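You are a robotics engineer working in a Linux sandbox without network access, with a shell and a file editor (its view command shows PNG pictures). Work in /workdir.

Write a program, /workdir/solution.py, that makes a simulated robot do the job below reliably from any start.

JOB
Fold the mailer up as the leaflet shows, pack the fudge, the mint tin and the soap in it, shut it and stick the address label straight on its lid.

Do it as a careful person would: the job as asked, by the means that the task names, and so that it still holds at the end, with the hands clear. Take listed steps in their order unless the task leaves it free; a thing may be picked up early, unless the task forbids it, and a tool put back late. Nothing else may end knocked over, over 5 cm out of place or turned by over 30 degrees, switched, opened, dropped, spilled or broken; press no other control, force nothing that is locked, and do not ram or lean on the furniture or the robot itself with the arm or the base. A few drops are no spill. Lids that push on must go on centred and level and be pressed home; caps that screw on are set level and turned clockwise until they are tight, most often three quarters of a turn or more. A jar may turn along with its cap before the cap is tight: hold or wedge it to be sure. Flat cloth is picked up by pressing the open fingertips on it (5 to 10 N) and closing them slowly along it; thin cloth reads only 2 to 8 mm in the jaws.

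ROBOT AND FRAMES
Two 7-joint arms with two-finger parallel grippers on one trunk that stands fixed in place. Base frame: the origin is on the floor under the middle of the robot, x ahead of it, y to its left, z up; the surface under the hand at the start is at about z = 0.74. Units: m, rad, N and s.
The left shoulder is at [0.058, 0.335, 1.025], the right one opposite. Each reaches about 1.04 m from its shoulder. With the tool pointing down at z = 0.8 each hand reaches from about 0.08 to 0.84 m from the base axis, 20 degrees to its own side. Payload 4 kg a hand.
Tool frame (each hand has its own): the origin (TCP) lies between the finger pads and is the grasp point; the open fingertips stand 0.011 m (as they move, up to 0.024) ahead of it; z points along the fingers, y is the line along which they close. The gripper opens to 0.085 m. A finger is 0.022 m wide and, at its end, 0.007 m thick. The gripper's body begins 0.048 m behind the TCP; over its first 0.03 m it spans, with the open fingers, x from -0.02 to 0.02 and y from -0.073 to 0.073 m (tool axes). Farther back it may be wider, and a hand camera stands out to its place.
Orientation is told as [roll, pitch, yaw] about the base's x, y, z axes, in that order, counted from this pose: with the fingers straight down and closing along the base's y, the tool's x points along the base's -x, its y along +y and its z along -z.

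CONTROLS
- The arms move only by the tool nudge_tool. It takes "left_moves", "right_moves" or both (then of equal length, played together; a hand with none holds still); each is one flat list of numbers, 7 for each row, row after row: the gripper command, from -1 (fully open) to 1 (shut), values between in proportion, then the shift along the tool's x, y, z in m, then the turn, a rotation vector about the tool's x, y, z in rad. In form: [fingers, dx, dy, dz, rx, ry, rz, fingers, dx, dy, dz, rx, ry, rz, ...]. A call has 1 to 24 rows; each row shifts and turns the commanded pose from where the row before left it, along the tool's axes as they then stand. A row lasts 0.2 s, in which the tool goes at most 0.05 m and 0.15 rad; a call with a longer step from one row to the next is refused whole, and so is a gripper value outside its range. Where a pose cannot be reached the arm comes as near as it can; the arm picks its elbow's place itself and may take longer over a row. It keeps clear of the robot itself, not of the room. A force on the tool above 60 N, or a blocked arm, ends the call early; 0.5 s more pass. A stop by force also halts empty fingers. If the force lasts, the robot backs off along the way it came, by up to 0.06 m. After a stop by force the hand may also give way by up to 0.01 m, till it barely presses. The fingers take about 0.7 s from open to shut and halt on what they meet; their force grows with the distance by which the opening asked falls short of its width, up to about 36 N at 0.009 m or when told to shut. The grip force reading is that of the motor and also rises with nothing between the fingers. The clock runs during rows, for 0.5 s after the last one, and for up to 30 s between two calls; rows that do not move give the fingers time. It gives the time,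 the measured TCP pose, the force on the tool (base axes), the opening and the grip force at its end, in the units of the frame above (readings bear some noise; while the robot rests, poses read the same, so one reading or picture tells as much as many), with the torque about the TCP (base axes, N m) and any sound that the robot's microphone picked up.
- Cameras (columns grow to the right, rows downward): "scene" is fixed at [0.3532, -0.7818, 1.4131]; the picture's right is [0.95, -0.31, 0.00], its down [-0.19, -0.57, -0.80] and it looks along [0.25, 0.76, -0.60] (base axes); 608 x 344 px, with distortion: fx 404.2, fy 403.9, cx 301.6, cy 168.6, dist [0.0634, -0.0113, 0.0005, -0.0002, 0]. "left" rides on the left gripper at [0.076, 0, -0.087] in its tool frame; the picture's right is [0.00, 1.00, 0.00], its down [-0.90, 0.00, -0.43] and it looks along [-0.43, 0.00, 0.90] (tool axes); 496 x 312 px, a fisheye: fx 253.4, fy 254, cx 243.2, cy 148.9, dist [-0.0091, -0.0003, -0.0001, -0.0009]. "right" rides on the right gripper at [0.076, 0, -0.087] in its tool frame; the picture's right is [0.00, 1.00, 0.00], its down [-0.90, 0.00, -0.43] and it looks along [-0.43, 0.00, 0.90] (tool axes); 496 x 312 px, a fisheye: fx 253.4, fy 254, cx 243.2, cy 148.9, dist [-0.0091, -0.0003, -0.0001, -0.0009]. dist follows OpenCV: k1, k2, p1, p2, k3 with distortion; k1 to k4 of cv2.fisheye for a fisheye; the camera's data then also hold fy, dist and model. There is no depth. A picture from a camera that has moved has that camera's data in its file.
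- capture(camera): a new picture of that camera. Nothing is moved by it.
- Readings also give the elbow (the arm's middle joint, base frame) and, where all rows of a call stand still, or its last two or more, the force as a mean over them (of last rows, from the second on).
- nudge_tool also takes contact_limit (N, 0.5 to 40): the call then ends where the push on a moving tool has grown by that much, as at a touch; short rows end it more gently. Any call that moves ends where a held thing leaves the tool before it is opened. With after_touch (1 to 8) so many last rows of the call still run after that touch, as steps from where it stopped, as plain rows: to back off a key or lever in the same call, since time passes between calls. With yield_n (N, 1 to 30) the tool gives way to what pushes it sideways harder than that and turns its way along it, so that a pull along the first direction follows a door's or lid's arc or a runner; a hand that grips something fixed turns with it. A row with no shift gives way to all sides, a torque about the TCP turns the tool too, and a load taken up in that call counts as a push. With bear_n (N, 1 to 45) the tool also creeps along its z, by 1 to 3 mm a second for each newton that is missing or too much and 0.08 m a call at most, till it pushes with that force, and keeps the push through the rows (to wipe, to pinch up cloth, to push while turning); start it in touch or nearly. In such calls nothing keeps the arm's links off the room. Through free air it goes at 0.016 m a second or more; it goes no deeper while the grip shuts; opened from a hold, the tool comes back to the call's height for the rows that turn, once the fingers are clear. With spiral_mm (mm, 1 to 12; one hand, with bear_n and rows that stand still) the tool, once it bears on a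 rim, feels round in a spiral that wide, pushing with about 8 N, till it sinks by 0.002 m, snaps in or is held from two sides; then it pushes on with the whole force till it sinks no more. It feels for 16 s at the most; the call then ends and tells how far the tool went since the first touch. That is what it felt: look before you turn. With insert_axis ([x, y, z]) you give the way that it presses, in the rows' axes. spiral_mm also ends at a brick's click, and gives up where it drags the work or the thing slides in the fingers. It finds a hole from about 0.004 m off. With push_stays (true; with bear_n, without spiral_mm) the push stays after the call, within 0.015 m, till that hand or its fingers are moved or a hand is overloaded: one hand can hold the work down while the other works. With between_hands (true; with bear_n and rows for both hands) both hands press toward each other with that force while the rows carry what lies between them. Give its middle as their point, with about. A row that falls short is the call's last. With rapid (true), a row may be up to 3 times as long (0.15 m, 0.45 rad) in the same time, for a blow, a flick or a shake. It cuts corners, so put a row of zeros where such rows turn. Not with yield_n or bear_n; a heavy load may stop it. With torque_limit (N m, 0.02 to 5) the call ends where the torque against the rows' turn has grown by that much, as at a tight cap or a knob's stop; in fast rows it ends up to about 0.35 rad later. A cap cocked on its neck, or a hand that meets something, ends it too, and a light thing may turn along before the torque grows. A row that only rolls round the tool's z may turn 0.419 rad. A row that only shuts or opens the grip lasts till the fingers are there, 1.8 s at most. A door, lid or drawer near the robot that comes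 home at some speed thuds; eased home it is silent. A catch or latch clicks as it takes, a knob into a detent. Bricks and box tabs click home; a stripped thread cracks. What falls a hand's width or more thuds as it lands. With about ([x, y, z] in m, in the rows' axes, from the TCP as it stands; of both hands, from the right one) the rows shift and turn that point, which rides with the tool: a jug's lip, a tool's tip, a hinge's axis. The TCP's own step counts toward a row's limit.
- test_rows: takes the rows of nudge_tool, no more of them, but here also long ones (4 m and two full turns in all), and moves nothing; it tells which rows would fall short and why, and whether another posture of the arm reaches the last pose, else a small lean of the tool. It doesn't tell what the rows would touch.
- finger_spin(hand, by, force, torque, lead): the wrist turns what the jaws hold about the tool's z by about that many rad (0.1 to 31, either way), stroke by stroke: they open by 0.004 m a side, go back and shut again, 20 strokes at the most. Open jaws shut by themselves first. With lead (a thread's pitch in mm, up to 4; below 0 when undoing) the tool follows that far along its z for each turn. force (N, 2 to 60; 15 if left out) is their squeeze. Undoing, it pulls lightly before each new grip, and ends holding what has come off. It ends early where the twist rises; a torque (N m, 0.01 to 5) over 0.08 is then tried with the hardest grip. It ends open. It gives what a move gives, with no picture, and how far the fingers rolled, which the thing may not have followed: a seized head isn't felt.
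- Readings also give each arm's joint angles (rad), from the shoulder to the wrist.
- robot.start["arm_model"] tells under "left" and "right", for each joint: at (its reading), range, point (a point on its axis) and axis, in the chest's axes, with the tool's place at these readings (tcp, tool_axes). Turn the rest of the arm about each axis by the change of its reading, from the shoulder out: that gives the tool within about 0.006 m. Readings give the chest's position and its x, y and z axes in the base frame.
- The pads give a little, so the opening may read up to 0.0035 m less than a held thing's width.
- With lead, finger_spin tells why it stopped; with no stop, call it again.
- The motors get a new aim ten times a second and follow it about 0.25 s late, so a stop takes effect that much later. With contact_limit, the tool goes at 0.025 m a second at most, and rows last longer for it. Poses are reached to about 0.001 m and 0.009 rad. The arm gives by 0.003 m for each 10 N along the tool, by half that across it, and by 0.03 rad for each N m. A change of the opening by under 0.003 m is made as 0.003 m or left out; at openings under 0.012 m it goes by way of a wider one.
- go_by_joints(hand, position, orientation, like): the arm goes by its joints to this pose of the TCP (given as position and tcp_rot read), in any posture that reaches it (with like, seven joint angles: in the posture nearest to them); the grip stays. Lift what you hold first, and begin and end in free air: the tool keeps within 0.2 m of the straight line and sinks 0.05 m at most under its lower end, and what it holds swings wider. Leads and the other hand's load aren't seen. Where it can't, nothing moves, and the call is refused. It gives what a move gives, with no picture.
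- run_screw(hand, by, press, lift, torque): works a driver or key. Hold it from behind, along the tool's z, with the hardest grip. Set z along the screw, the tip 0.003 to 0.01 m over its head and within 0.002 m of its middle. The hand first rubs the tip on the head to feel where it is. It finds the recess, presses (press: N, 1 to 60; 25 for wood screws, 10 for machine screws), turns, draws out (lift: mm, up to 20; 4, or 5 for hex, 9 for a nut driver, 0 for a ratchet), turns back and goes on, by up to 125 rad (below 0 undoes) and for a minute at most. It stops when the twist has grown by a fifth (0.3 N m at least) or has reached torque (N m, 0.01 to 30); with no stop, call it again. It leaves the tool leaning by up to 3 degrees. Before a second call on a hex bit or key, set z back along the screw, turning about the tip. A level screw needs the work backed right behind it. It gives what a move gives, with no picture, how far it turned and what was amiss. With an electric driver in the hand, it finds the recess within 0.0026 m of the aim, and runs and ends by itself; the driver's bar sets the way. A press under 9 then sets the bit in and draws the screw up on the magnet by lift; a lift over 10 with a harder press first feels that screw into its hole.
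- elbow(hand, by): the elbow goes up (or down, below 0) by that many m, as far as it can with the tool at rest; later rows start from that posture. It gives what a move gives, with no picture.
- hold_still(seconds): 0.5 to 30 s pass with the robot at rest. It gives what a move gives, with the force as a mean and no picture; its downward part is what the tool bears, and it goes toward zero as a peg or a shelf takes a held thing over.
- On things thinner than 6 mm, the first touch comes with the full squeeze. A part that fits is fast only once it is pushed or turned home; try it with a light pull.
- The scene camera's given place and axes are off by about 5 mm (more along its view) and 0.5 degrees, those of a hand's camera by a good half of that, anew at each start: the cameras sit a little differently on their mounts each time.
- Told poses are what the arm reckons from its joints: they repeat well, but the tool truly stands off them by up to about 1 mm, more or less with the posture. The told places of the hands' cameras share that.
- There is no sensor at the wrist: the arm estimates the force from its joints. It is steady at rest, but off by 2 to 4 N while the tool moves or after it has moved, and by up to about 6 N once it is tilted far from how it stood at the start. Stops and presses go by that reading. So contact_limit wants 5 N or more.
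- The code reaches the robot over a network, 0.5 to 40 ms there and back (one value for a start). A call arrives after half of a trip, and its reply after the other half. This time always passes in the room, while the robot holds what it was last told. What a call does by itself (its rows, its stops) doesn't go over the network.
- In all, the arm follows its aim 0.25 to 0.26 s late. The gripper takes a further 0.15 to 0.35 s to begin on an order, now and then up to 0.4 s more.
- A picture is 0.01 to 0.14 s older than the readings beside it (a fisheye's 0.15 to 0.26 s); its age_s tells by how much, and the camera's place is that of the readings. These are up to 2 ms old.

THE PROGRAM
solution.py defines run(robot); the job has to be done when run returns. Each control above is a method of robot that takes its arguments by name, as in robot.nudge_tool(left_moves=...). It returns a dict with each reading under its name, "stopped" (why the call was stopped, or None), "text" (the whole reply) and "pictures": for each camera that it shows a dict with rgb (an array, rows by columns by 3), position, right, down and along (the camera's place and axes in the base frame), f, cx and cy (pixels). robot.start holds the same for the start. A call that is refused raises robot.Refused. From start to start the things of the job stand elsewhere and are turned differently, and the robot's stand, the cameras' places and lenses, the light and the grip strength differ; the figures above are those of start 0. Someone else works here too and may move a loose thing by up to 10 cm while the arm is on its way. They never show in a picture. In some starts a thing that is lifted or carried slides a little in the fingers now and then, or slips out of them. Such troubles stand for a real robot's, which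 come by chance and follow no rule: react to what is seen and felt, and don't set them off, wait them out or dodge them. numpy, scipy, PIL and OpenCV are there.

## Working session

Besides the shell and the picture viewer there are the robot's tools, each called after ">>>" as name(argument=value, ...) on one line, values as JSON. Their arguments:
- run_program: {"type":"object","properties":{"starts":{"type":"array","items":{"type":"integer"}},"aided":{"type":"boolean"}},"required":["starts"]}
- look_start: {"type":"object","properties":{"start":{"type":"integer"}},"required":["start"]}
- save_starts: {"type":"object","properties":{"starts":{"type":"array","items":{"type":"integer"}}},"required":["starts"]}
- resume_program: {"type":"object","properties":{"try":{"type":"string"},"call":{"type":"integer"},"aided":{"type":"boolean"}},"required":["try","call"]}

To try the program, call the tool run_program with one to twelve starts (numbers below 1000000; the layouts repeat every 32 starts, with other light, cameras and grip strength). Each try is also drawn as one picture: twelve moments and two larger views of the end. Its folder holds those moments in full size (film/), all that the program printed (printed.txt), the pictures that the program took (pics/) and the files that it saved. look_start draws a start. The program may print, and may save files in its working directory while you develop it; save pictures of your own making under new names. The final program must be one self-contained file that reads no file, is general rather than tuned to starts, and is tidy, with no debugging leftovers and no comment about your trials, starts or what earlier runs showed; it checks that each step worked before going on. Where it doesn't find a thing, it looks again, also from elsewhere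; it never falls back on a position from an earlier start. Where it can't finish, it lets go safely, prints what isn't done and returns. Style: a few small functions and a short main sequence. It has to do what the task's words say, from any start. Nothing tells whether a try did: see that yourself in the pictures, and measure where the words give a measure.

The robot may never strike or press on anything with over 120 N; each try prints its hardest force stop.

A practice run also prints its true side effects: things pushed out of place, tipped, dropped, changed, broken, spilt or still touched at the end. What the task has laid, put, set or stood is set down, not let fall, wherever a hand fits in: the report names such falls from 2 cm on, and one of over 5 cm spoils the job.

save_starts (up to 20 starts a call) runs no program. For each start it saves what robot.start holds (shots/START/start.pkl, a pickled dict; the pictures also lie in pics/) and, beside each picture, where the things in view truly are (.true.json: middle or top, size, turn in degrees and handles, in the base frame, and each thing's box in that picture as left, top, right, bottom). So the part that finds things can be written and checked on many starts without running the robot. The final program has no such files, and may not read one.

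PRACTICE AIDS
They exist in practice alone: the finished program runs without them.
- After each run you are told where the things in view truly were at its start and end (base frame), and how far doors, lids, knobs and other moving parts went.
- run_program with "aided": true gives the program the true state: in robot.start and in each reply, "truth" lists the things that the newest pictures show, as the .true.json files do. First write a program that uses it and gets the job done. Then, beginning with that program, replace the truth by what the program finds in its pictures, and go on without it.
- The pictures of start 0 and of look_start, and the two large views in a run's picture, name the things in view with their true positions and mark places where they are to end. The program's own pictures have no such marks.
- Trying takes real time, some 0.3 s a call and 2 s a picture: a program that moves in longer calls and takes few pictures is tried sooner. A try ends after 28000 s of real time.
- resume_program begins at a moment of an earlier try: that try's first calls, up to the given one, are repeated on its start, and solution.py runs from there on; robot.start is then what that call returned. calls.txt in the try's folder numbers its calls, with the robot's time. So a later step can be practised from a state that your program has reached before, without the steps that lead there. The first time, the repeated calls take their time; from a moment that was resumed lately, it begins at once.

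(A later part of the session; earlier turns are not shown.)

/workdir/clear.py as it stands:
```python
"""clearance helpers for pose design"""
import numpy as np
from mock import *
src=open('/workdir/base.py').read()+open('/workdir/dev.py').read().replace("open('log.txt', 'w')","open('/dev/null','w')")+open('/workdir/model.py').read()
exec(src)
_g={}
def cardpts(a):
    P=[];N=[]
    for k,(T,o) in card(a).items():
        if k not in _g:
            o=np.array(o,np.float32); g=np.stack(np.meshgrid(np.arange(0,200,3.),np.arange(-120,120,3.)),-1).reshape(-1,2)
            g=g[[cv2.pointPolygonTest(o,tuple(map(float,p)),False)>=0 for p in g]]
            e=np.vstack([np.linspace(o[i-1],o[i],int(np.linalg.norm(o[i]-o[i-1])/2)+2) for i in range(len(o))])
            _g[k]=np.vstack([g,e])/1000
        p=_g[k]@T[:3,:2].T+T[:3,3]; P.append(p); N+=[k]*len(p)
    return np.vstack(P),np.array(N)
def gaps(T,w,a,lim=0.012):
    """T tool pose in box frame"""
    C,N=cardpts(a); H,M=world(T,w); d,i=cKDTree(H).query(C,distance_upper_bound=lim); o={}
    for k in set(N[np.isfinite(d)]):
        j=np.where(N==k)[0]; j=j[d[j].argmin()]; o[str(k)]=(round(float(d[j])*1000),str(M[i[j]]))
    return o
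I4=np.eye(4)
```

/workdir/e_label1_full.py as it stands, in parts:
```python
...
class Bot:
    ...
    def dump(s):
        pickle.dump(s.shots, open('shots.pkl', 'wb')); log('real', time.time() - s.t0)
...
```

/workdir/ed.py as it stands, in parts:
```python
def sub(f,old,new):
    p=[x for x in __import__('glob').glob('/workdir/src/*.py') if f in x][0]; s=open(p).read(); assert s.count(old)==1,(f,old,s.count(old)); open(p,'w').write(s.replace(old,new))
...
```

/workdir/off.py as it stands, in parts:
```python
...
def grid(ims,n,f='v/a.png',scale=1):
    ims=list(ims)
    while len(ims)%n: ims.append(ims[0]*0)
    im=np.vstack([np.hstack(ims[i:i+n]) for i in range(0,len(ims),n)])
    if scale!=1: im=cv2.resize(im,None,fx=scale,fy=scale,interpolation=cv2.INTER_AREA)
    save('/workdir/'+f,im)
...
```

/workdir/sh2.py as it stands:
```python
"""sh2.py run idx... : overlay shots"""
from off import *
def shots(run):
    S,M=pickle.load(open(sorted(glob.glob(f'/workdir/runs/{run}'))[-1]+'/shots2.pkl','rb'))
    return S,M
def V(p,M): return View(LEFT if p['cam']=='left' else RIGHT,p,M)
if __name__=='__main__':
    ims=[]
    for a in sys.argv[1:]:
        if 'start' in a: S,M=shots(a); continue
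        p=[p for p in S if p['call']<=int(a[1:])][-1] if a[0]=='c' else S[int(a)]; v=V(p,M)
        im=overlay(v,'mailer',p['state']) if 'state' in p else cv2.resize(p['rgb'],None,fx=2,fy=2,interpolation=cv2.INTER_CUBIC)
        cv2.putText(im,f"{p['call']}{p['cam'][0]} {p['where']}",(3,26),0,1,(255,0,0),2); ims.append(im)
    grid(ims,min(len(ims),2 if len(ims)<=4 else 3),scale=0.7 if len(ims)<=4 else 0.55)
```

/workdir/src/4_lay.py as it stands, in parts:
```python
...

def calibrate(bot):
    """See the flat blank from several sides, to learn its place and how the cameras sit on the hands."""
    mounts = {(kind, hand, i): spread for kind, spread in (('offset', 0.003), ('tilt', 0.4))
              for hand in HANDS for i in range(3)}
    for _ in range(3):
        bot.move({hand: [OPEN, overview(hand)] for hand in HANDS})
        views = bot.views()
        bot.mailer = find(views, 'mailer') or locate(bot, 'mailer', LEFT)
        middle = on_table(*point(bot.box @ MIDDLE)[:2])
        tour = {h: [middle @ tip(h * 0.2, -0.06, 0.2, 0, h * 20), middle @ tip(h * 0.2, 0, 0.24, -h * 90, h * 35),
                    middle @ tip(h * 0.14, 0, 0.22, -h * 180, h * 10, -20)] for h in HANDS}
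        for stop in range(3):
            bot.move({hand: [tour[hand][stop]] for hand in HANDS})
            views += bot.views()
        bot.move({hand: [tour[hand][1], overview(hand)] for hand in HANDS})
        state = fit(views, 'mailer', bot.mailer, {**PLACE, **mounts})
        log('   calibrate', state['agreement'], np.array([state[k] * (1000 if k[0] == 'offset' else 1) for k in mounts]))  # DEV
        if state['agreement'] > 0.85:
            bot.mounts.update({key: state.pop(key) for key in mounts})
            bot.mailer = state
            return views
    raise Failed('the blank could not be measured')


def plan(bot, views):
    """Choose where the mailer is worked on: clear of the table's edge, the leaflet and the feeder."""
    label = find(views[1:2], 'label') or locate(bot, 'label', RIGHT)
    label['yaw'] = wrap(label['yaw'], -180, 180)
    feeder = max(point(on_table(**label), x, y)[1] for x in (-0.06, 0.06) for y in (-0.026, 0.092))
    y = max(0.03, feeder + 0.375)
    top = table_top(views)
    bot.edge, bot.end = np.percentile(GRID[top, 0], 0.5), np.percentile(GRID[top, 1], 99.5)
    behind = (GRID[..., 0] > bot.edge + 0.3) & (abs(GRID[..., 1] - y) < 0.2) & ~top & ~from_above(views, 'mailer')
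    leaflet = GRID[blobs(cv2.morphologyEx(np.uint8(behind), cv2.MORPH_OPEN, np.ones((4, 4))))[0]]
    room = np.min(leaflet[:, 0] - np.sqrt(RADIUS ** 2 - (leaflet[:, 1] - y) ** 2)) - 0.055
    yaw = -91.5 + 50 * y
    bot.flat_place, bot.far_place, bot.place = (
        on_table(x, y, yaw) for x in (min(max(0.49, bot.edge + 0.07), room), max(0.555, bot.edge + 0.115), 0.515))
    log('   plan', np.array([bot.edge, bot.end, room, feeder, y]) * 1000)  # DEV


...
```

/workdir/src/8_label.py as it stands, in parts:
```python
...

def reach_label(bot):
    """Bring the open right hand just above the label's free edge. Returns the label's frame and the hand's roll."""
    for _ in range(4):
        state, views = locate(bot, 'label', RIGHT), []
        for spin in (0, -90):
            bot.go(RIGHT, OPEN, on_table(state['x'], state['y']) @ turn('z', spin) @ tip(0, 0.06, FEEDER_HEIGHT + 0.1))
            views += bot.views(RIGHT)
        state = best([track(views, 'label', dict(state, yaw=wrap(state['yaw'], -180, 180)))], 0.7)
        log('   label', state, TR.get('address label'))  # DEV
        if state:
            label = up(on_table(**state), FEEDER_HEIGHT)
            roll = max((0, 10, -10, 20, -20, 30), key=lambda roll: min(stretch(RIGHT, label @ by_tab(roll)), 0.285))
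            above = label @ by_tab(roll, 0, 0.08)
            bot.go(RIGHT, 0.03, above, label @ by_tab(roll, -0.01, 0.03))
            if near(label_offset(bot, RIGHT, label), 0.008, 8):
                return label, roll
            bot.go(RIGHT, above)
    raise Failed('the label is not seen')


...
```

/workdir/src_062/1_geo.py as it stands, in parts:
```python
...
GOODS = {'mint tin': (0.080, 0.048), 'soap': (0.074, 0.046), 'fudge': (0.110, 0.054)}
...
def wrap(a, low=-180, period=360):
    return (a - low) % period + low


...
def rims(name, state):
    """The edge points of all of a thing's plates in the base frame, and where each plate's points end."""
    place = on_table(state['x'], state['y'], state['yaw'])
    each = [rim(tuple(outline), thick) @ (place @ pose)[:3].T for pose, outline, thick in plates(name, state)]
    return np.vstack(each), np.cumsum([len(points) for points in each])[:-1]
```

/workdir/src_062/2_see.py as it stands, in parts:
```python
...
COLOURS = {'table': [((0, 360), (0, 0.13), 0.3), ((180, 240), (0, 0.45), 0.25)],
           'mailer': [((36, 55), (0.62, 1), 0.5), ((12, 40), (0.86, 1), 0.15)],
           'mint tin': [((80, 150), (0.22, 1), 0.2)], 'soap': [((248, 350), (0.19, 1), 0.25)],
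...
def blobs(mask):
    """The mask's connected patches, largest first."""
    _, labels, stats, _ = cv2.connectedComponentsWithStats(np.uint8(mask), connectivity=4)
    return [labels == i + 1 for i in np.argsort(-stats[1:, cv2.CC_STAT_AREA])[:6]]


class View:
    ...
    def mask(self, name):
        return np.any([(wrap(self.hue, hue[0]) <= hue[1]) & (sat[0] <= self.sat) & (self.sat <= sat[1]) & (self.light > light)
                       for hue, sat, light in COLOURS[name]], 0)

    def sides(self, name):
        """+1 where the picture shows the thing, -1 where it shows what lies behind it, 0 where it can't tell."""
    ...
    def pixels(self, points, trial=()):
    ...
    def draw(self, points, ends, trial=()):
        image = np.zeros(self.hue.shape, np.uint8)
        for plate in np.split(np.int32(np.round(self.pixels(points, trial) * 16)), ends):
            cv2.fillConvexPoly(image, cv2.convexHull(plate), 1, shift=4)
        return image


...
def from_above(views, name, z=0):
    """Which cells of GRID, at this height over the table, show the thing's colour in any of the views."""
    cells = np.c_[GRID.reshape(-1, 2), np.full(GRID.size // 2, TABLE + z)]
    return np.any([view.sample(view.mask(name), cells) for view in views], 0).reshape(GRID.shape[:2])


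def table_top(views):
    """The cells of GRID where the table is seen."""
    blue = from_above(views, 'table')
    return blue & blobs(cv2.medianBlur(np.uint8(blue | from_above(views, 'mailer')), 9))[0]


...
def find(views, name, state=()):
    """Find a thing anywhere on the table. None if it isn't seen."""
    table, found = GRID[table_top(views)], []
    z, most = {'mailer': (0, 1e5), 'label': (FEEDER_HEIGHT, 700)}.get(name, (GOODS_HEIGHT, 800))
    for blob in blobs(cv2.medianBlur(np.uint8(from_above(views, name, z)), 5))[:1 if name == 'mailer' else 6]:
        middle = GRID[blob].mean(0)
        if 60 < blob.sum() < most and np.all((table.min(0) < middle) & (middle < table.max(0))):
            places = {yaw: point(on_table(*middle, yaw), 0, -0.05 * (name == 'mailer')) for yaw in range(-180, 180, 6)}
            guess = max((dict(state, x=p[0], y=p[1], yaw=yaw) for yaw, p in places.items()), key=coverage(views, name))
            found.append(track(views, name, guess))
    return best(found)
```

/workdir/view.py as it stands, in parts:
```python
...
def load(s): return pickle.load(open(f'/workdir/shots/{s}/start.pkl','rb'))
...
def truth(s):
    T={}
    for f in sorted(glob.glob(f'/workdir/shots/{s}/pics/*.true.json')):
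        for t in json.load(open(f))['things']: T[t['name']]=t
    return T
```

```bash
cd /workdir && cat t4.py; cat off.py; cat ev.py; cat ev2.py; ls runs | tail -40; ls shots | wc -l
```

```text
from sh2 import *
ims=[]
for r,c,n in eval(sys.argv[1]):
    S,M=shots(r if 'start' in str(r) else f'057_start{r}')
    p=[p for p in S if p['call']<=c][-1] if isinstance(c,int) else [p for p in S if p['where'].startswith(c[0])][c[1]]
    v=V(p,M); s=v.sides(n)
    im=cv2.resize(p['rgb'],None,fx=2,fy=2); m=np.uint8(s>0); im[s<0]=im[s<0]*0.4; im[m>cv2.erode(m,np.ones((5,5)))]=(255,0,255); ims.append(im)
grid(ims,3,scale=0.55)
"""offline helpers"""
import glob,pickle,time,sys,builtins
builtins.log=lambda *a:None
from view import load,truth,save
exec(''.join(open(f).read() for f in sorted(glob.glob('/workdir/src/[0-9]_*.py'))))
np.set_printoptions(precision=2,suppress=True,linewidth=200)
def overlay(v,name,st,col=(255,0,0),im=None):
    im=cv2.resize(v.picture['rgb'],None,fx=ZOOM,fy=ZOOM,interpolation=cv2.INTER_CUBIC) if im is None else im
    m=v.draw(*rims(name,st)); im[(m>0)&(cv2.erode(m,np.ones((3,3)))==0)]=col
    return im
def grid(ims,n,f='v/a.png',scale=1):
    ims=list(ims)
    while len(ims)%n: ims.append(ims[0]*0)
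    im=np.vstack([np.hstack(ims[i:i+n]) for i in range(0,len(ims),n)])
    if scale!=1: im=cv2.resize(im,None,fx=scale,fy=scale,interpolation=cv2.INTER_AREA)
    save('/workdir/'+f,im)
CAL={(k,h,i):s for k,s in (('offset',0.003),('tilt',0.4)) for h in HANDS for i in range(3)}
"""ev.py run : re-run track on all looks, from true state rounded"""
from sh2 import *
src=open('hook.py').read(); exec(src[src.index('KEY = '):src.index('class Spy')])
def truths(run):
    out={}; cur={}
    inv_={nm(k):k for k in KEY.values()}
    for l in open(sorted(glob.glob(f'/workdir/runs/{run}'))[-1]+'/moves.txt'):
        if not l[0].isdigit(): continue
        m=re.search(r'\| \(([^)]*)\)',l)
        if m: a=list(map(float,m[1].split(','))); cur.update(x=a[0],y=a[1],yaw=a[2])
        for k,v in re.findall(r' ([A-Za-z]+)=(-?\d+)',l): cur[inv_[k]]=float(v)
        out[int(l.split()[0])]=dict(cur)
    return out
def recal(S):
    M={}; vs=[V(p,M) for p in S[:8]]; st=find(vs[:2],'mailer'); r=fit(vs,'mailer',st,{**PLACE,**CAL}); M={k:r[k] for k in CAL}
    t=[t for p in S[:8] for t in p['truth'] if t['name']=='mailer'][0]
    return M,f" cal q{st['agreement']:.2f} {r['agreement']:.2f} {np.array([(r['x']-t['centre'][0])*1000,(r['y']-t['centre'][1])*1000,wrap(r['yaw']-t['yaw'])]).round(1)}"
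def one(run):
    S,M=shots(run); M,o=recal(S); i=0; E=[]
    while i<len(S):
        p=S[i]; g=[p]; i+=1
        if 'state' not in p: continue
        if i<len(S) and S[i]['call']==p['call']+1: g.append(S[i]); i+=1
        if p['call']<int(sys.argv[1]): continue
        seen={t['name']:t for q in g for t in q['truth']}
        if 'mailer' not in seen: continue
        t=dict(x=seen['mailer']['centre'][0],y=seen['mailer']['centre'][1],yaw=seen['mailer']['yaw'])
        t.update({KEY[n[7:]]:v['now'] for n,v in seen.items() if 'now' in v})
        st={**p['state'],**{k:(v+0.004 if k in('x','y') else v+2 if k=='yaw' else v-5 if k in p['creases'] else v) for k,v in t.items()}}
        r=track([V(q,M) for q in g],'mailer',st,p['creases'])
        e=[(r['x']-t['x'])*1000,(r['y']-t['y'])*1000,wrap(r['yaw']-t['yaw']),r['agreement']]; E.append(e)
        bad=[f"{nm(c)}={r[c]:.0f}/{t[c]:.0f}" for c in p['creases'] if c in t and abs(r[c]-t[c])>7]
        if bad or max(map(abs,e[:2]))>3.5 or abs(e[2])>1.8 or e[3]<.8: o+=f"\n   {p['call']} {len(g)} {np.array(e)} {' '.join(bad)}"
    return f'{run} mean {np.mean(E,0)} sd {np.std(E,0)}'+o
if __name__=='__main__':
    import multiprocessing; cv2.setNumThreads(1)
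    for o in multiprocessing.Pool(2).imap(one,sys.argv[2:]): print(o)
"""ev2.py runs : goods and label on recorded pictures"""
from sh2 import *
import warnings; warnings.simplefilter('ignore')
def recal(S):
    M={}; vs=[V(p,M) for p in S[:8]]; st=find(vs[:2],'mailer'); r=fit(vs,'mailer',st,{**PLACE,**CAL}); return {k:r[k] for k in CAL}
def tr(p,n):
    for t in p['truth'] or []:
        if n in t['name'] and 'feeder' not in t['name']: return t
def err(r,t): return 'None' if r is None else f"{(r['x']-t['centre'][0])*1000:.1f},{(r['y']-t['centre'][1])*1000:.1f},{wrap(r['yaw']-t['yaw'],-90,180):.1f}q{r['agreement']*100:.0f}"
def one(run):
    S,M=shots(run); o=run
    if S[0]['call']<20: M=recal(S)
    for i,p in enumerate(S):
        w=p['where'].split(':')[0]; v=None
        if w=='make_room' and p['call']<40:
            v=V(p,M); o+=f"\n {p['call']} room "+' '.join(n[0]+':'+err(find([v],n),tr(p,n)) for n in GOODS if tr(p,n))
        if w=='pick' and S[i-1]['where'].startswith('pick') or w=='in_hand':
            v=V(p,M); n=min((n for n in GOODS if tr(p,n)),key=lambda n:norm(np.subtract(tr(p,n)['centre'],np.array(p['position'])+0.13*np.array(p['along'])))); t=tr(p,n)
            st=dict(x=t['centre'][0]+.003,y=t['centre'][1]-.003,yaw=t['yaw']+3,z=t['centre'][2]-.748)
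            o+=f" {w[0]}{n[0]}:"+err(track([v],n,st),t)
        t=tr(p,'label')
        if t and (i==1 and p['call']<20 or w=='locate' and p['cam']=='right'): o+=" L:"+err(find([V(p,M)],'label'),t)
        if t and w=='peel_label' and S[i-1]['where'].startswith('peel'): o+=" peel:"+err(track([V(p,M),V(S[i-1],M)],'label',dict(x=t['centre'][0]+.003,y=t['centre'][1]-.003,yaw=t['yaw']+3)),t)
        if t and w=='label_on_lid': o+=" lid:"+err(track([V(p,M)],'label',dict(x=t['centre'][0]+.003,y=t['centre'][1]-.003,yaw=t['yaw']+3,z=t['centre'][2]-TABLE-FEEDER_HEIGHT)),t)
    return o
if __name__=='__main__':
    import multiprocessing; cv2.setNumThreads(1)
    for o in multiprocessing.Pool(2).imap(one,sys.argv[1:]): print(o)
051_start15
052_start21
052_start29
052_start3
052_start6
053_start27
053_start29
053_start6
054_start6
055_start27
055_start29
055_start6
056_start6
057_start64
057_start65
057_start67
057_start75
057_start83
057_start86
057_start88
057_start95
058_start64
059_start64
060_start64
061_start64
062_start100
062_start101
062_start103
062_start104
062_start105
062_start106
062_start108
062_start109
062_start110
062_start120
062_start97
062_start99
063_start103
063_start104
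063_start110
32
```

```bash
cd /workdir && python3 - <<'E'
from ed import *
sub('4','max(0.555, bot.edge','max(0.57, bot.edge')
E
cat ed.py sh2.py hook.py; python3 t4.py "('062_start106',7,'mailer'),('062_start106',6,'mailer'),('062_start100',7,'mailer')"
```

```text
def sub(f,old,new):
    p=[x for x in __import__('glob').glob('/workdir/src/*.py') if f in x][0]; s=open(p).read(); assert s.count(old)==1,(f,old,s.count(old)); open(p,'w').write(s.replace(old,new))
def between(f,a,b,new):
    p=[x for x in __import__('glob').glob('/workdir/src/*.py') if f in x][0]; s=open(p).read(); i=s.index(a); j=s.index(b,i) if b else len(s); open(p,'w').write(s[:i]+new+s[j:])
"""sh2.py run idx... : overlay shots"""
from off import *
def shots(run):
    S,M=pickle.load(open(sorted(glob.glob(f'/workdir/runs/{run}'))[-1]+'/shots2.pkl','rb'))
    return S,M
def V(p,M): return View(LEFT if p['cam']=='left' else RIGHT,p,M)
if __name__=='__main__':
    ims=[]
    for a in sys.argv[1:]:
        if 'start' in a: S,M=shots(a); continue
        p=[p for p in S if p['call']<=int(a[1:])][-1] if a[0]=='c' else S[int(a)]; v=V(p,M)
        im=overlay(v,'mailer',p['state']) if 'state' in p else cv2.resize(p['rgb'],None,fx=2,fy=2,interpolation=cv2.INTER_CUBIC)
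        cv2.putText(im,f"{p['call']}{p['cam'][0]} {p['where']}",(3,26),0,1,(255,0,0),2); ims.append(im)
    grid(ims,min(len(ims),2 if len(ims)<=4 else 3),scale=0.7 if len(ims)<=4 else 0.55)

# ======================================================== DEV
import sys, time, pickle, traceback
np.set_printoptions(precision=1, suppress=True, linewidth=200)
LOG = open('log.txt', 'w'); MOV = open('moves.txt', 'w'); SHOTS = []; TR = {}; SEEN = {}; CALLS = [0]
def short(v):
    if isinstance(v, dict): return '{' + ' '.join(f'{k}:{short(x)}' for k, x in v.items()) + '}'
    return f'{v:.4g}' if isinstance(v, float) else str(v)
def log(*a):
    for f in (LOG, MOV): print(*map(short, a), file=f, flush=True)
KEY = {'front wall': ('wall', -1), 'back wall': ('wall', 1), 'lid': ('lid',), 'tuck flap': ('flap',)}
for _s, _n in HANDS.items():
    KEY.update({f'{_n} front ear': ('ear', _s, -1), f'{_n} back ear': ('ear', _s, 1), f'{_n} outer wall': ('outer', _s), f'{_n} wall top': ('top', _s), f'{_n} inner wall': ('inner', _s), f'{_n} lid wing': ('wing', _s)})
def nm(k): return {('wall', -1): 'F', ('wall', 1): 'B', ('lid',): 'Lid', ('flap',): 'T'}.get(k) or 'L R'[k[1] + 1] + ('f b'[k[2] + 1] if len(k) > 2 else '') + k[0][0]
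class Spy:
    def __init__(s, robot): s.r = robot; s.start = robot.start; s.Refused = robot.Refused; s.told = {}; s.t = 0
    def __getattr__(s, name):
        def call(**k):
            r = getattr(s.r, name)(**k); CALLS[0] += 1; s.t = r.get('time_s', s.t)
            T = {t['name']: t for t in r.get('truth', [])}; TR.update(T)
            if name != 'capture': SEEN.clear()
            SEEN.update(T)
            f = sys._getframe(1); w = []
            while f and len(w) < 2:
                if f.f_code.co_name not in ('play', 'move', 'go', 'wait', 'views', '<lambda>', 'look2'): w.append(f'{f.f_code.co_name}:{f.f_lineno}')
                f = f.f_back
            if name == 'capture':
                SHOTS.append(dict(r['pictures'][k['camera']], truth=r.get('truth'), cam=k['camera'], t=s.t, call=CALLS[0], where=w[0])); return r
            o = f"{CALLS[0]} {'<'.join(w)} t{s.t:.0f}"
            for h, n in HANDS.items():
                if n + '_moves' in k or k.get('hand') == n:
                    o += f" {n[0]}:e" + ','.join(f'{v:.0f}' for v in (r[n + '_position'] - point(BOT.aim[h])) * 1000) + ' F' + ','.join(f'{v:.0f}' for v in r[n + '_ft_force']) + f" w{r[n + '_opening'] * 1000:.0f} g{r[n + '_grip_force']:.0f}"
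                    o += ' J' + ','.join(f'{v:.1f}' for v in r[n + '_joint angles'])
            if 'mailer' in T:
                m = T['mailer']; v = (*m['centre'][:2], m['yaw'], m['tilt'])
                if v != s.told.get('m'): o += f' | {v}'; s.told['m'] = v
            for n, t in T.items():
                if 'now' in t and abs(t['now'] - s.told.get(n, 0)) > 0.9: o += f" {nm(KEY[n[7:]])}={t['now']:.0f}"; s.told[n] = t['now']
            print(o, file=MOV, flush=True)
            for l in r['text'].split('\n'):
                if not l.startswith(('time_s', 'left_', 'right_', 'chest', 'left joints allow', 'right joints allow')): log(f'   >> {CALLS[0]}', w[0], l[:200])
            return r
        return call
_look = Bot.look
def look2(s, *creases, **k):
    try: return _look(s, *creases, **k)
    finally:
        m = s.mailer; o = f"  look {CALLS[0]} t{s.robot.t:.0f} ({m['x'] * 1000:.0f},{m['y'] * 1000:.0f},{wrap(m['yaw']):.1f}) q{m['agreement']:.2f}"
        if 'mailer' in SEEN: t = SEEN['mailer']; o += f" err {(m['x'] - t['centre'][0]) * 1000:.1f},{(m['y'] - t['centre'][1]) * 1000:.1f},{wrap(m['yaw'] - t['yaw']):.1f}"
        true = {KEY[n[7:]]: t['now'] for n, t in SEEN.items() if 'now' in t}
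        log(o, *[f"{nm(c)}={m.get(c, 0):.0f}" + (f'/{true[c]:.0f}' if c in true else '') for c in creases])
        for p in SHOTS[-len(k.get('hands', HANDS)):]: p.update(state=dict(m), creases=creases)
Bot.look = look2
_init = Bot.__init__
def init2(s, robot):
    global BOT
    BOT = s; _init(s, Spy(robot))
    if RESUME: s.__dict__.update(min(map(pickle.loads, RESUME), key=lambda d: sum(norm(d['aim'][h] - s.aim[h]) * 0.05 + norm(point(d['aim'][h] - s.aim[h])) for h in HANDS))); CALLS[0] = s.calls
Bot.__init__ = init2
def mark(name):
    BOT.calls = CALLS[0]; log(f'== {name} call {CALLS[0]} t{BOT.robot.t:.0f}')
    pickle.dump({k: v for k, v in BOT.__dict__.items() if k not in ('robot', 'reading')}, open(f'state{CALLS[0]}.pkl', 'wb'))
_run = run
def run(robot):
    t0 = time.time()
    try: _run(robot)
    except Exception: log('EXC', *[f'{f.name}:{f.lineno}' for f in traceback.extract_tb(sys.exc_info()[2])], repr(sys.exc_info()[1]))
    finally: mark('end'); pickle.dump((SHOTS, BOT.mounts), open('shots2.pkl', 'wb')); log('real', time.time() - t0)
```

View /workdir/v/a.png

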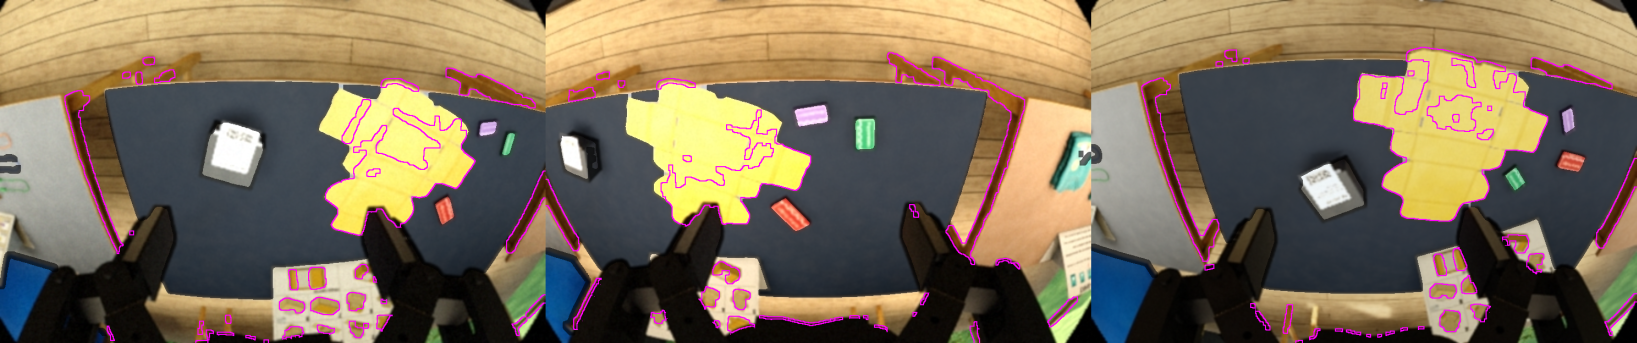

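>>> save_starts(starts=[200,201,202,203,204,205,206,207,208,209,210,211,212,213,214,215,216,217,218,219])

```text
shots/200: start.pkl, pics/000_scene.true.json, pics/000_right.true.json, pics/000_left.true.json
shots/201: start.pkl, pics/000_scene.true.json, pics/000_right.true.json, pics/000_left.true.json
shots/202: start.pkl, pics/000_scene.true.json, pics/000_right.true.json, pics/000_left.true.json
shots/203: start.pkl, pics/000_scene.true.json, pics/000_right.true.json, pics/000_left.true.json
shots/204: start.pkl, pics/000_scene.true.json, pics/000_right.true.json, pics/000_left.true.json
shots/205: start.pkl, pics/000_scene.true.json, pics/000_right.true.json, pics/000_left.true.json
shots/206: start.pkl, pics/000_scene.true.json, pics/000_right.true.json, pics/000_left.true.json
shots/207: start.pkl, pics/000_scene.true.json, pics/000_right.true.json, pics/000_left.true.json
shots/208: start.pkl, pics/000_scene.true.json, pics/000_right.true.json, pics/000_left.true.json
shots/209: start.pkl, pics/000_scene.true.json, pics/000_right.true.json, pics/000_left.true.json
shots/210: start.pkl, pics/000_scene.true.json, pics/000_right.true.json, pics/000_left.true.json
shots/211: start.pkl, pics/000_scene.true.json, pics/000_right.true.json, pics/000_left.true.json
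shots/212: start.pkl, pics/000_scene.true.json, pics/000_right.true.json, pics/000_left.true.json
shots/213: start.pkl, pics/000_scene.true.json, pics/000_right.true.json, pics/000_left.true.json
shots/214: start.pkl, pics/000_scene.true.json, pics/000_right.true.json, pics/000_left.true.json
shots/215: start.pkl, pics/000_scene.true.json, pics/000_right.true.json, pics/000_left.true.json
shots/216: start.pkl, pics/000_scene.true.json, pics/000_right.true.json, pics/000_left.true.json
shots/217: start.pkl, pics/000_scene.true.json, pics/000_right.true.json, pics/000_left.true.json
shots/218: start.pkl, pics/000_scene.true.json, pics/000_right.true.json, pics/000_left.true.json
shots/219: start.pkl, pics/000_scene.true.json, pics/000_right.true.json, pics/000_left.true.json
```

```bash
cd /workdir && cat view.py col.py; cat t1.py | head -30
```

```text
import pickle, cv2, numpy as np, sys
def load(s): return pickle.load(open(f'/workdir/shots/{s}/start.pkl','rb'))
def save(name,rgb,scale=1):
    if scale!=1: rgb=cv2.resize(rgb,None,fx=scale,fy=scale,interpolation=cv2.INTER_CUBIC)
    cv2.imwrite(name,rgb[:,:,::-1])
import json,glob
def truth(s):
    T={}
    for f in sorted(glob.glob(f'/workdir/shots/{s}/pics/*.true.json')):
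        for t in json.load(open(f))['things']: T[t['name']]=t
    return T
from view import *
from clear import *
import collections
D=collections.defaultdict(list)
def samp(p,P,k):
    uv=project(p,P); h,w=p['rgb'].shape[:2]
    ok=(uv[:,0]>2)&(uv[:,0]<w-3)&(uv[:,1]>2)&(uv[:,1]<(180 if p['model']=='fisheye' else h-3))
    if ok.mean()<0.5: return
    uv=np.round(uv[ok]).astype(int); c=np.median(p['rgb'][uv[:,1],uv[:,0]],0)
    D[k].append(cv2.cvtColor(np.float32(c/255).reshape(1,1,3),cv2.COLOR_RGB2HSV)[0,0])
for s in range(32):
    S=load(s); T=truth(s)
    for cam,p in S['pictures'].items():
        for n in ('mailer','fudge','mint tin','soap','address label'):
            t=T[n]; B=shift(*t['centre'])@turn('z',t['yaw'])
            g=np.array([pt(B,x*t['size'][0],y*t['size'][1],t['size'][2]/2) for x in np.linspace(-.35,.35,9) for y in np.linspace(-.35,.35,9)])
            samp(p,g,n)
            if n=='mailer': samp(p,np.array([pt(B,x,y) for x in (-.2,.2) for y in np.linspace(.08,.25,20)]),'table')
np.set_printoptions(precision=2)
for k,v in D.items():
    v=np.array(v)
    if k=='fudge': v[:,0]=(v[:,0]+180)%360-180
    if k!='address label': v=v[(v[:,1]>0.12)&(v[:,2]>.15)]
    print(k,len(v)); print(np.percentile(v,[0,3,10,50,90,97,100],0).T)
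from off import *
out={}
for s in (6,3,21,29):
    S=pickle.load(open(f'runs/052_start{s}/shots.pkl','rb')); M={}
    V=[View(LEFT if k[-1]=='l' else RIGHT,p,M) for k,p in S.items() if k[:2].isdigit() and int(k[:2])<9 and k[-1]!='s']
    t=truth(s)['mailer']; st=dict(x=t['centre'][0]+.01,y=t['centre'][1]-.005,yaw=t['yaw']+2)
    t0=time.time()
    st,q=fit(V,'mailer',st,dict(x=.02,y=.02,yaw=5)); print(s,t['centre'],t['yaw'],np.array([st['x']*1000,st['y']*1000,st['yaw']]),q,time.time()-t0)
    st,q=fit(V,'mailer',st,{**dict(x=.02,y=.02,yaw=5),**CAL}); print('   ',np.array([st['x']*1000,st['y']*1000,st['yaw']]),q,time.time()-t0, np.array([st[k]*(1000 if k[0]=='offset' else 1) for k in CAL]))
    M.update({k:st[k] for k in CAL})
    for v in V:
        a,q=fit([v],'mailer',st,dict(x=.02,y=.02,yaw=5)); print('      ',np.array([(a['x']-st['x'])*1000,(a['y']-st['y'])*1000,a['yaw']-st['yaw'],q]),end='')
    print(); out[s]=(st,M)
    if s==6: grid([overlay(v,'mailer',st) for v in V[2:6]],2)
pickle.dump(out,open('v/cal.pkl','wb'))
```

```bash
cd /workdir && cat > t8.py <<'E'
from sh2 import *
import os
cv2.setNumThreads(2)
items=[]
for s in sorted(map(int,os.listdir('shots'))):
    S=load(s); t=truth(s)['mailer']
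    for c in ('left','right'): items.append((f'{s}{c[0]}',dict(S['pictures'][c],cam=c),t))
for r in sorted(glob.glob('runs/057*')+glob.glob('runs/062*')):
    S,M=shots(r[5:]); t=[t for p in S[:8] for t in p['truth'] if t['name']=='mailer'][0]
    for i,p in enumerate(S[:8]):
        if p['call']<30: items.append((f'{r[14:]}_{i}',p,t))
R=[]
for n,p,t in items:
    v=V(p,{}); st=dict(x=t['centre'][0],y=t['centre'][1],yaw=t['yaw'])
    m=cv2.erode(v.draw(*rims('mailer',st)),np.ones((21,21)))>0
    m&=(v.light>1)&(v.sat>.3)&(v.hue<70)
    fl=(cv2.dilate(v.draw(*rims('mailer',st)),np.ones((31,31)))==0)&(v.hue>20)&(v.hue<60)&(v.light>1.2)&(v.sat>.3); fl[250:]=0
    if m.sum()<2000: continue
    raw=cv2.resize(p['rgb'],None,fx=2,fy=2)
    row=[*np.percentile(v.hue[m],[2,50,98]),*np.percentile(v.sat[m],[2,50])*100,np.median(v.light[m])*10,*np.median(raw[m],0)]
    row+=[*np.percentile(v.hue[fl],[50,95]),*np.percentile(v.sat[fl],[50,90])*100,np.median(v.light[fl])*10] if fl.sum()>5000 else [np.nan]*5
    R.append((n,row))
pickle.dump(items,open('v/items.pkl','wb'))
A=np.array([r for n,r in R]); print(len(A)); print(np.nanpercentile(A,[0,2,10,50,90,98,100],axis=0).round(0))
for n,r in sorted(R,key=lambda a:a[1][4])[:25]: print(n,np.round(r))
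print()
for n,r in sorted([a for a in R if a[1][11]==a[1][11]],key=lambda a:-a[1][11])[:10]: print(n,np.round(r))
E
python3 t8.py
```

```text
261
[[ 37.  38.  39.  49.  58.  16. 168. 142.  31.  26.  30.  31.  32.  12.]
 [ 38.  39.  40.  56.  62.  17. 192. 162.  34.  29.  30.  34.  54.  13.]
 [ 39.  40.  40.  65.  71.  18. 205. 173.  39.  30.  31.  46.  58.  13.]
 [ 40.  41.  42.  78.  84.  20. 230. 197.  52.  31.  32.  59.  63.  14.]
 [ 41.  43.  44.  82.  87.  21. 254. 224.  97.  33.  36.  62.  71.  16.]
 [ 42.  46.  49.  84.  88.  23. 255. 243. 120.  35.  38.  63.  82.  19.]
 [ 48.  51.  53.  85.  88.  25. 255. 254. 132.  35.  55.  66.  88.  23.]]
106_0 [ 48.  51.  53.  49.  58.  16. 255. 254. 131.  32.  37.  56.  59.  15.]
120_1 [ 42.  43.  43.  54.  59.  16. 244. 224. 127.  33.  34.  52.  54.  13.]
106_2 [ 45.  51.  52.  51.  59.  16. 255. 253. 127.  32.  34.  56.  59.  15.]
202r [ 41.  42.  42.  57.  61.  17. 253. 239. 132.  33.  34.  53.  56.  14.]
106_3 [ 44.  48.  50.  53.  61.  17. 255. 244. 121.  32.  33.  56.  60.  15.]
106_1 [ 42.  45.  47.  55.  62.  17. 254. 247. 127.  32.  34.  55.  59.  14.]
100_1 [ 41.  42.  43.  59.  64.  18. 234. 214. 110.  33.  34.  55.  58.  14.]
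100_4 [ 42.  42.  45.  56.  64.  20. 254. 226. 115.  33.  37.  56.  64.  15.]
100_2 [ 41.  42.  43.  58.  64.  19. 242. 215. 109.  34.  35.  53.  56.  16.]
120_5 [ 42.  43.  44.  57.  64.  17. 253. 227. 115.  35.  40.  50.  70.  15.]
100_0 [ 41.  42.  42.  60.  65.  18. 231. 205. 102.  33.  34.  55.  59.  15.]
120_0 [ 42.  43.  44.  61.  65.  18. 249. 223. 112.  32.  33.  54.  56.  13.]
100_3 [ 41.  42.  42.  59.  65.  18. 228. 208. 103.  33.  34.  54.  57.  15.]
100_5 [ 41.  42.  42.  59.  66.  19. 215. 196.  98.  34.  37.  55.  67.  15.]
106_4 [ 40.  42.  43.  57.  66.  18. 254. 223. 107.  32.  34.  56.  60.  15.]
120_3 [ 42.  43.  45.  59.  66.  17. 254. 230. 111.  30.  33.  49.  54.  15.]
15r [ 41.  42.  43.  63.  67.  17. 255. 236. 118.  31.  32.  56.  57.  13.]
103_1 [ 41.  42.  43.  63.  67.  17. 254. 222. 101.  32.  33.  56.  58.  13.]
216r [ 40.  41.  42.  63.  68.  17. 246. 223. 103.  32.  33.  56.  58.  13.]
22r [ 40.  42.  42.  63.  68.  19. 251. 216. 100.  31.  33.  58.  60.  14.]
120_7 [ 42.  43.  45.  62.  69.  16. 254. 228. 102.  nan  nan  nan  nan  nan]
120_2 [ 42.  43.  47.  63.  69.  19. 254. 225. 102.  nan  nan  nan  nan  nan]
120_4 [ 42.  43.  43.  62.  69.  17. 224. 198.  89.  35.  39.  36.  82.  16.]
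17r [ 41.  42.  43.  65.  70.  17. 240. 210.  89.  32.  33.  59.  60.  13.]
75_1 [ 46.  49.  50.  64.  70.  16. 254. 251. 100.  32.  33.  58.  60.  14.]

24l [ 39.  40.  41.  84.  88.  21. 202. 164.  32.  30.  31.  66.  88.  13.]
64_1 [ 39.  40.  41.  83.  87.  20. 250. 199.  44.  31.  32.  64.  67.  13.]
11l [ 39.  40.  41.  81.  87.  20. 231. 188.  40.  31.  32.  64.  66.  13.]
64_3 [ 39.  40.  41.  84.  87.  21. 202. 165.  36.  31.  33.  64.  67.  14.]
110_4 [ 39.  40.  41.  81.  85.  21. 224. 185.  45.  32.  36.  63.  69.  15.]
64_5 [ 39.  40.  41.  83.  87.  21. 195. 160.  34.  32.  36.  63.  71.  15.]
64_0 [ 39.  41.  41.  81.  86.  21. 208. 172.  38.  31.  31.  63.  66.  13.]
64_2 [ 39.  41.  41.  82.  86.  21. 209. 172.  39.  31.  31.  63.  66.  13.]
4r [ 39.  40.  41.  83.  86.  21. 220. 189.  43.  31.  31.  63.  66.  13.]
31l [ 39.  40.  41.  81.  86.  20. 215. 185.  45.  31.  32.  63.  66.  13.]
```

```bash
cd /workdir && python3 - <<'E'
from ed import *
sub('2_see',"'mailer': [((36, 55), (0.62, 1), 0.5), ((12, 40), (0.86, 1), 0.15)],","'mailer': [((36, 55), (0.62, 1), 0.5), ((12, 40), (0.86, 1), 0.15), ((39.5, 62), (0.47, 1), 1.3)],")
E
cat > t9.py <<'E'
from sh2 import *
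items=pickle.load(open('v/items.pkl','rb')); R=[]
for n,p,t in items:
    v=V(p,{}); st=dict(x=t['centre'][0],y=t['centre'][1],yaw=t['yaw']); d=v.draw(*rims('mailer',st))
    m=(cv2.erode(d,np.ones((21,21)))>0)&(v.light>1)&(v.sat>.3)&(v.hue<70); k=v.mask('mailer')
    out=(cv2.dilate(d,np.ones((31,31)))==0)&(v.sat<.62)
    R.append((n,k[m].mean() if m.sum()>2000 else 1,(k&out).sum(),p))
ims=[]
for n,a,b,p in sorted(R,key=lambda r:r[1])[:3]+sorted(R,key=lambda r:-r[2])[:6]:
    print(n,a,b); v=V(p,{}); s=v.sides('mailer')
    im=cv2.resize(p['rgb'],None,fx=2,fy=2); m=np.uint8(s>0); im[m>cv2.erode(m,np.ones((5,5)))]=(255,0,255); ims.append(im)
grid(ims,3,scale=0.55)
E
python3 t9.py
```

```text
88_6 0.9839143512077486 0
110_7 0.9849680760142778 0
64_7 0.9854036970943617 0
99_3 0.9941503458082864 1579
97_3 0.998353615975236 1342
64_4 0.9986220948555765 891
110_3 0.9980073574494175 825
120_5 0.9958738850669918 699
67_3 0.9962248287572433 658
```

View /workdir/v/a.png

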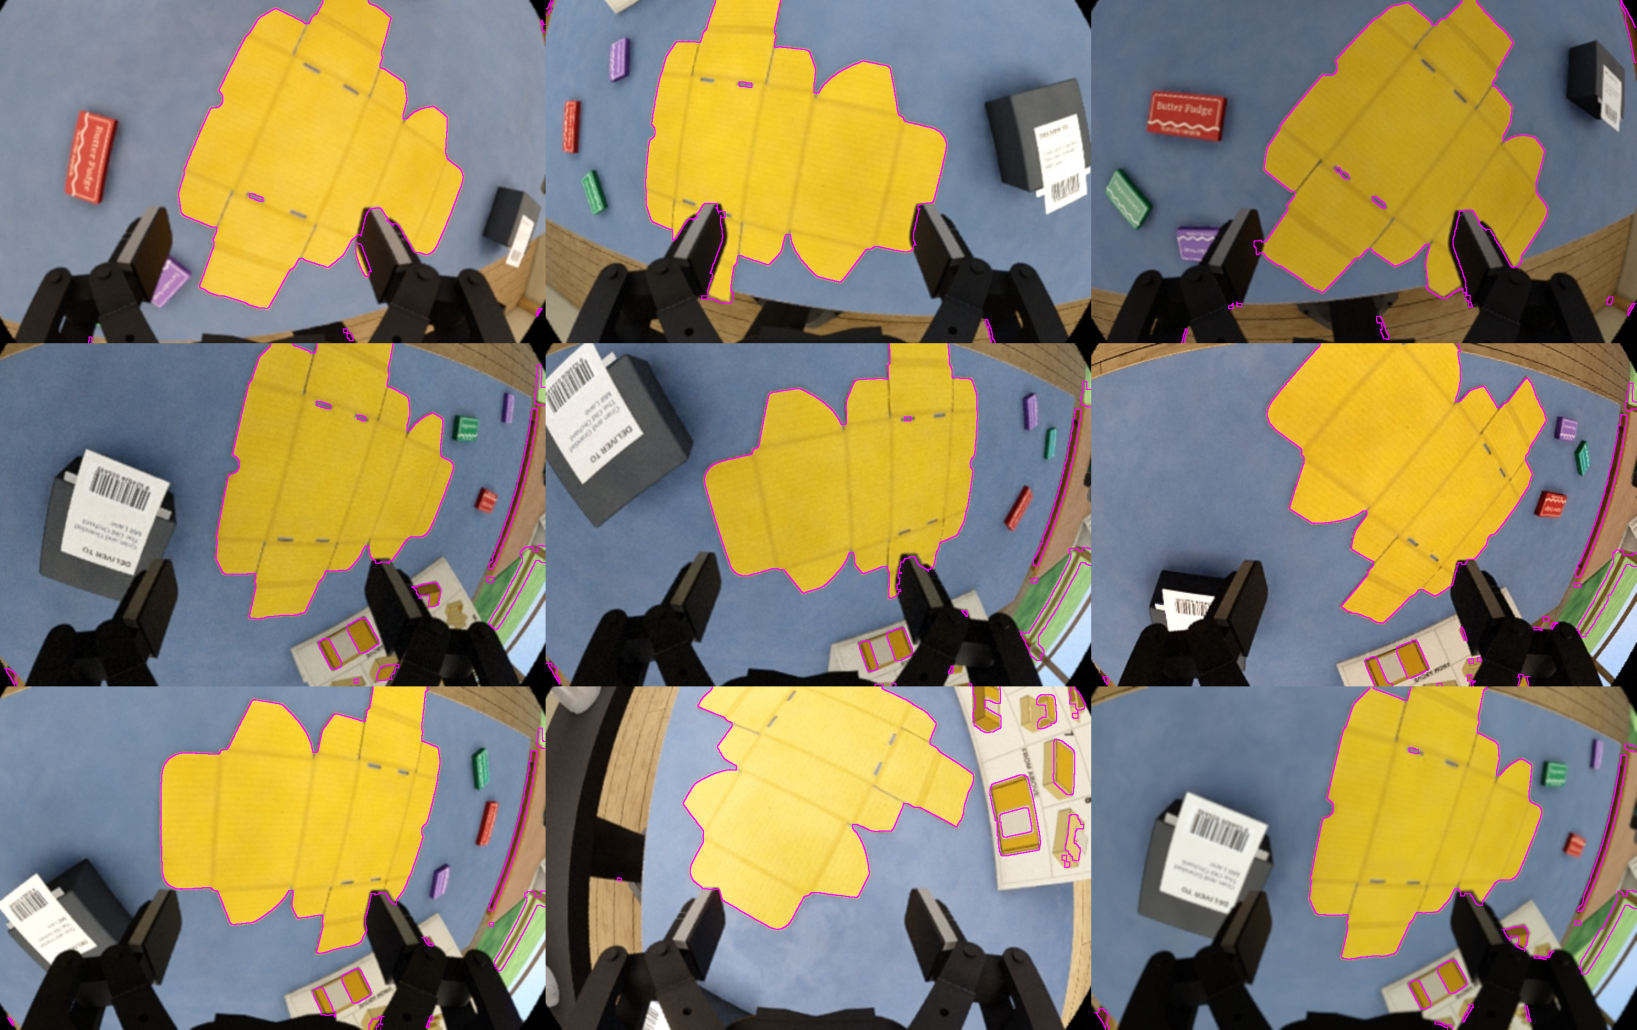

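```bash
cd /workdir && python3 - <<'E'
from ed import *
sub('2_see',"return blue & blobs(cv2.medianBlur(np.uint8(blue | from_above(views, 'mailer')), 9))[0]","return blue & np.any(blobs(cv2.medianBlur(np.uint8(blue | from_above(views, 'mailer')), 9))[:1], 0)")
sub('2_see',"np.all((table.min(0) < middle) & (middle < table.max(0)))","np.all((table < middle).any(0) & (table > middle).any(0))")
E
cat > t10.py <<'E'
from sh2 import *
import warnings; warnings.simplefilter('ignore')
def err(r,t): return 'None' if r is None else f"{(r['x']-t['centre'][0])*1000:.0f},{(r['y']-t['centre'][1])*1000:.0f},{wrap(r['yaw']-t['yaw'],-90,180):.0f}q{r['agreement']*100:.0f}"
def one(s):
    S=load(s); T=truth(s); vs=[V(dict(S['pictures'][c],cam=c),{}) for c in ('left','right')]; o=str(s)
    for n in (*GOODS,'label'):
        t=T['address label' if n=='label' else n]; v=vs[n=='label']
        px=v.pixels(np.array([t['centre']]))[0]/2
        if 30<px[0]<466 and 20<px[1]<175:
            d=cv2.erode(v.draw(*rims(n,dict(x=t['centre'][0],y=t['centre'][1],yaw=t['yaw']))),np.ones((9,9)))>0
            o+=f' {n[0]}:{v.mask(n)[d].mean():.2f} '+err(find([v],n),t)
    return o
if __name__=='__main__':
    import multiprocessing; cv2.setNumThreads(1)
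    for o in multiprocessing.Pool(2).imap(one,range(int(sys.argv[1]),int(sys.argv[2]))): print(o)
E
OMP_NUM_THREADS=1 python3 t10.py 200 220 2>/dev/null; OMP_NUM_THREADS=1 python3 ev.py 0 062_start106 062_start100 062_start120 062_start103 2>/dev/null
```

```text
200 f:0.92 -2,-4,1q100 l:0.91 1,1,-1q100
201 s:0.86 2,-5,0q100
202 m:0.99 2,2,-0q100 s:0.91 1,3,0q100
203 s:0.89 -3,-0,0q100
204 m:1.00 -3,4,0q100 s:0.87 -3,4,0q100
205 s:0.82 3,-1,-1q100 f:0.71 1,-1,0q100 l:0.96 -2,2,-0q100
206 m:0.97 -3,-1,0q100
207 l:0.98 -5,2,-0q100
208 m:0.15 None s:0.87 -0,1,1q100 l:0.99 3,2,0q100
209 s:0.82 2,0,-1q100 f:0.87 3,-2,-1q100 l:0.99 2,-3,0q100
210 m:0.96 0,-5,0q100 s:0.84 1,-4,-1q100 l:0.91 -2,11,-0q100
211 m:1.00 -3,1,-1q100 f:0.88 -2,-1,-0q100
212 s:0.88 -3,-1,0q100
213 s:0.63 -3,-5,-1q100 f:0.75 -3,-5,0q100 l:0.96 -5,-0,-0q100
214 m:0.98 2,-1,-0q100
215 m:0.96 -4,1,1q100 s:0.79 -6,1,0q100 l:0.97 -4,1,0q100
216 m:0.64 1,-4,-0q100 s:0.87 1,-4,-0q100 f:0.87 3,-4,-0q100 l:0.93 0,1,-0q100
217 s:0.78 2,2,0q100 f:0.96 1,0,0q100
218 m:0.98 -2,0,-0q100 s:0.79 -2,-2,0q100 l:0.99 -1,-7,-0q100
219 m:0.13 None f:0.88 6,-7,-1q99 l:0.98 2,-2,0q100
062_start106 mean nan sd nan cal q0.99 0.99 [-1.2 -1.6  0.3]
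062_start100 mean [0.66 0.37 0.05 0.98] sd [1.14 0.6  0.42 0.02] cal q0.98 0.99 [-0.1  0.3  0.2]
   271 1 [ 0.42 -0.79 -0.2   0.99] F=95/88
   436 1 [3.76 0.27 1.25 0.96] 
062_start120 mean [ 0.7  -0.11  0.09  0.98] sd [1.11 0.6  0.36 0.01] cal q0.83 0.99 [-0.   0.6 -0.2]
   282 1 [3.6  0.1  0.22 1.  ] 
062_start103 mean [0.22 0.15 0.05 0.98] sd [0.82 0.56 0.27 0.01] cal q0.99 0.99 [-0.1  0.4 -0.3]
```

```bash
cd /workdir && cat > t11.py <<'E'
from sh2 import *
import os
D={n:[] for n in (*GOODS,'label')}; 
def add(tag,p,T):
    v=V(p,{})
    for n in D:
        t=T.get('address label' if n=='label' else n)
        if not t or abs(t['centre'][2]-(.816 if n=='label' else .748))>.003: continue
        px=v.pixels(np.array([t['centre']]))[0]/2
        if 20<px[0]<476 and 20<px[1]<170:
            d=cv2.erode(v.draw(*rims(n,dict(x=t['centre'][0],y=t['centre'][1],yaw=t['yaw']))),np.ones((11,11)))>0
            if d.sum()>60:
                x,y=np.int32(px); c=cv2.getRectSubPix(p['rgb'],(60,60),(float(x),float(y)))
                D[n].append((tag,[np.median(wrap(v.hue[d],-60 if n=='fudge' else 0)),np.median(v.sat[d])*100,np.median(v.light[d])*100],c))
for s in sorted(map(int,os.listdir('shots'))):
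    S=load(s)
    for c in ('left','right'): add(f'{s}{c[0]}',dict(S['pictures'][c],cam=c),truth(s))
for r in sorted(glob.glob('runs/057*')+glob.glob('runs/06[24-9]*')):
    S,M=shots(r[5:])
    for i,p in enumerate(S):
        if p['where'].split(':')[0] in('calibrate','locate','pick','make_room','reach_label') and p['truth']: add(f"{r[14:]}_{p['call']}{p['where'][0]}",p,{t['name']:t for t in p['truth']})
ims=[]
for n,L in D.items():
    A=np.array([a for _,a,_ in L]); print(n,len(A)); print(np.percentile(A,[0,2,10,50,90,98,100],axis=0).T.round(0))
    for k in range(3):
        for j in (*np.argsort(A[:,k])[:2],*np.argsort(A[:,k])[-2:]):
            im=cv2.resize(L[j][2],None,fx=2,fy=2); cv2.putText(im,L[j][0],(1,12),0,.4,(255,255,0)); cv2.putText(im,str(A[j].round().astype(int)),(1,114),0,.4,(255,255,0)); ims.append(im)
grid(ims,12)
E
python3 t11.py
```

```text
mint tin 330
[[ 53.  63.  75. 116. 129. 135. 145.]
 [ 23.  24.  28.  38.  47.  64.  79.]
 [ 71.  94. 112. 125. 145. 160. 174.]]
soap 383
[[ 93. 316. 323. 335. 339. 341. 342.]
 [ 23.  24.  26.  30.  35.  40.  46.]
 [ 69. 107. 128. 142. 152. 159. 171.]]
fudge 415
[[  5.   5.   8.  10.  12.  61. 132.]
 [ 32.  60.  64.  71.  78.  84.  88.]
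 [ 96. 121. 154. 169. 183. 186. 211.]]
label 182
[[ 28.  29.  30.  32.  34.  36.  41.]
 [ 18.  20.  22.  28.  32.  34.  36.]
 [121. 161. 170. 198. 227. 235. 244.]]
```

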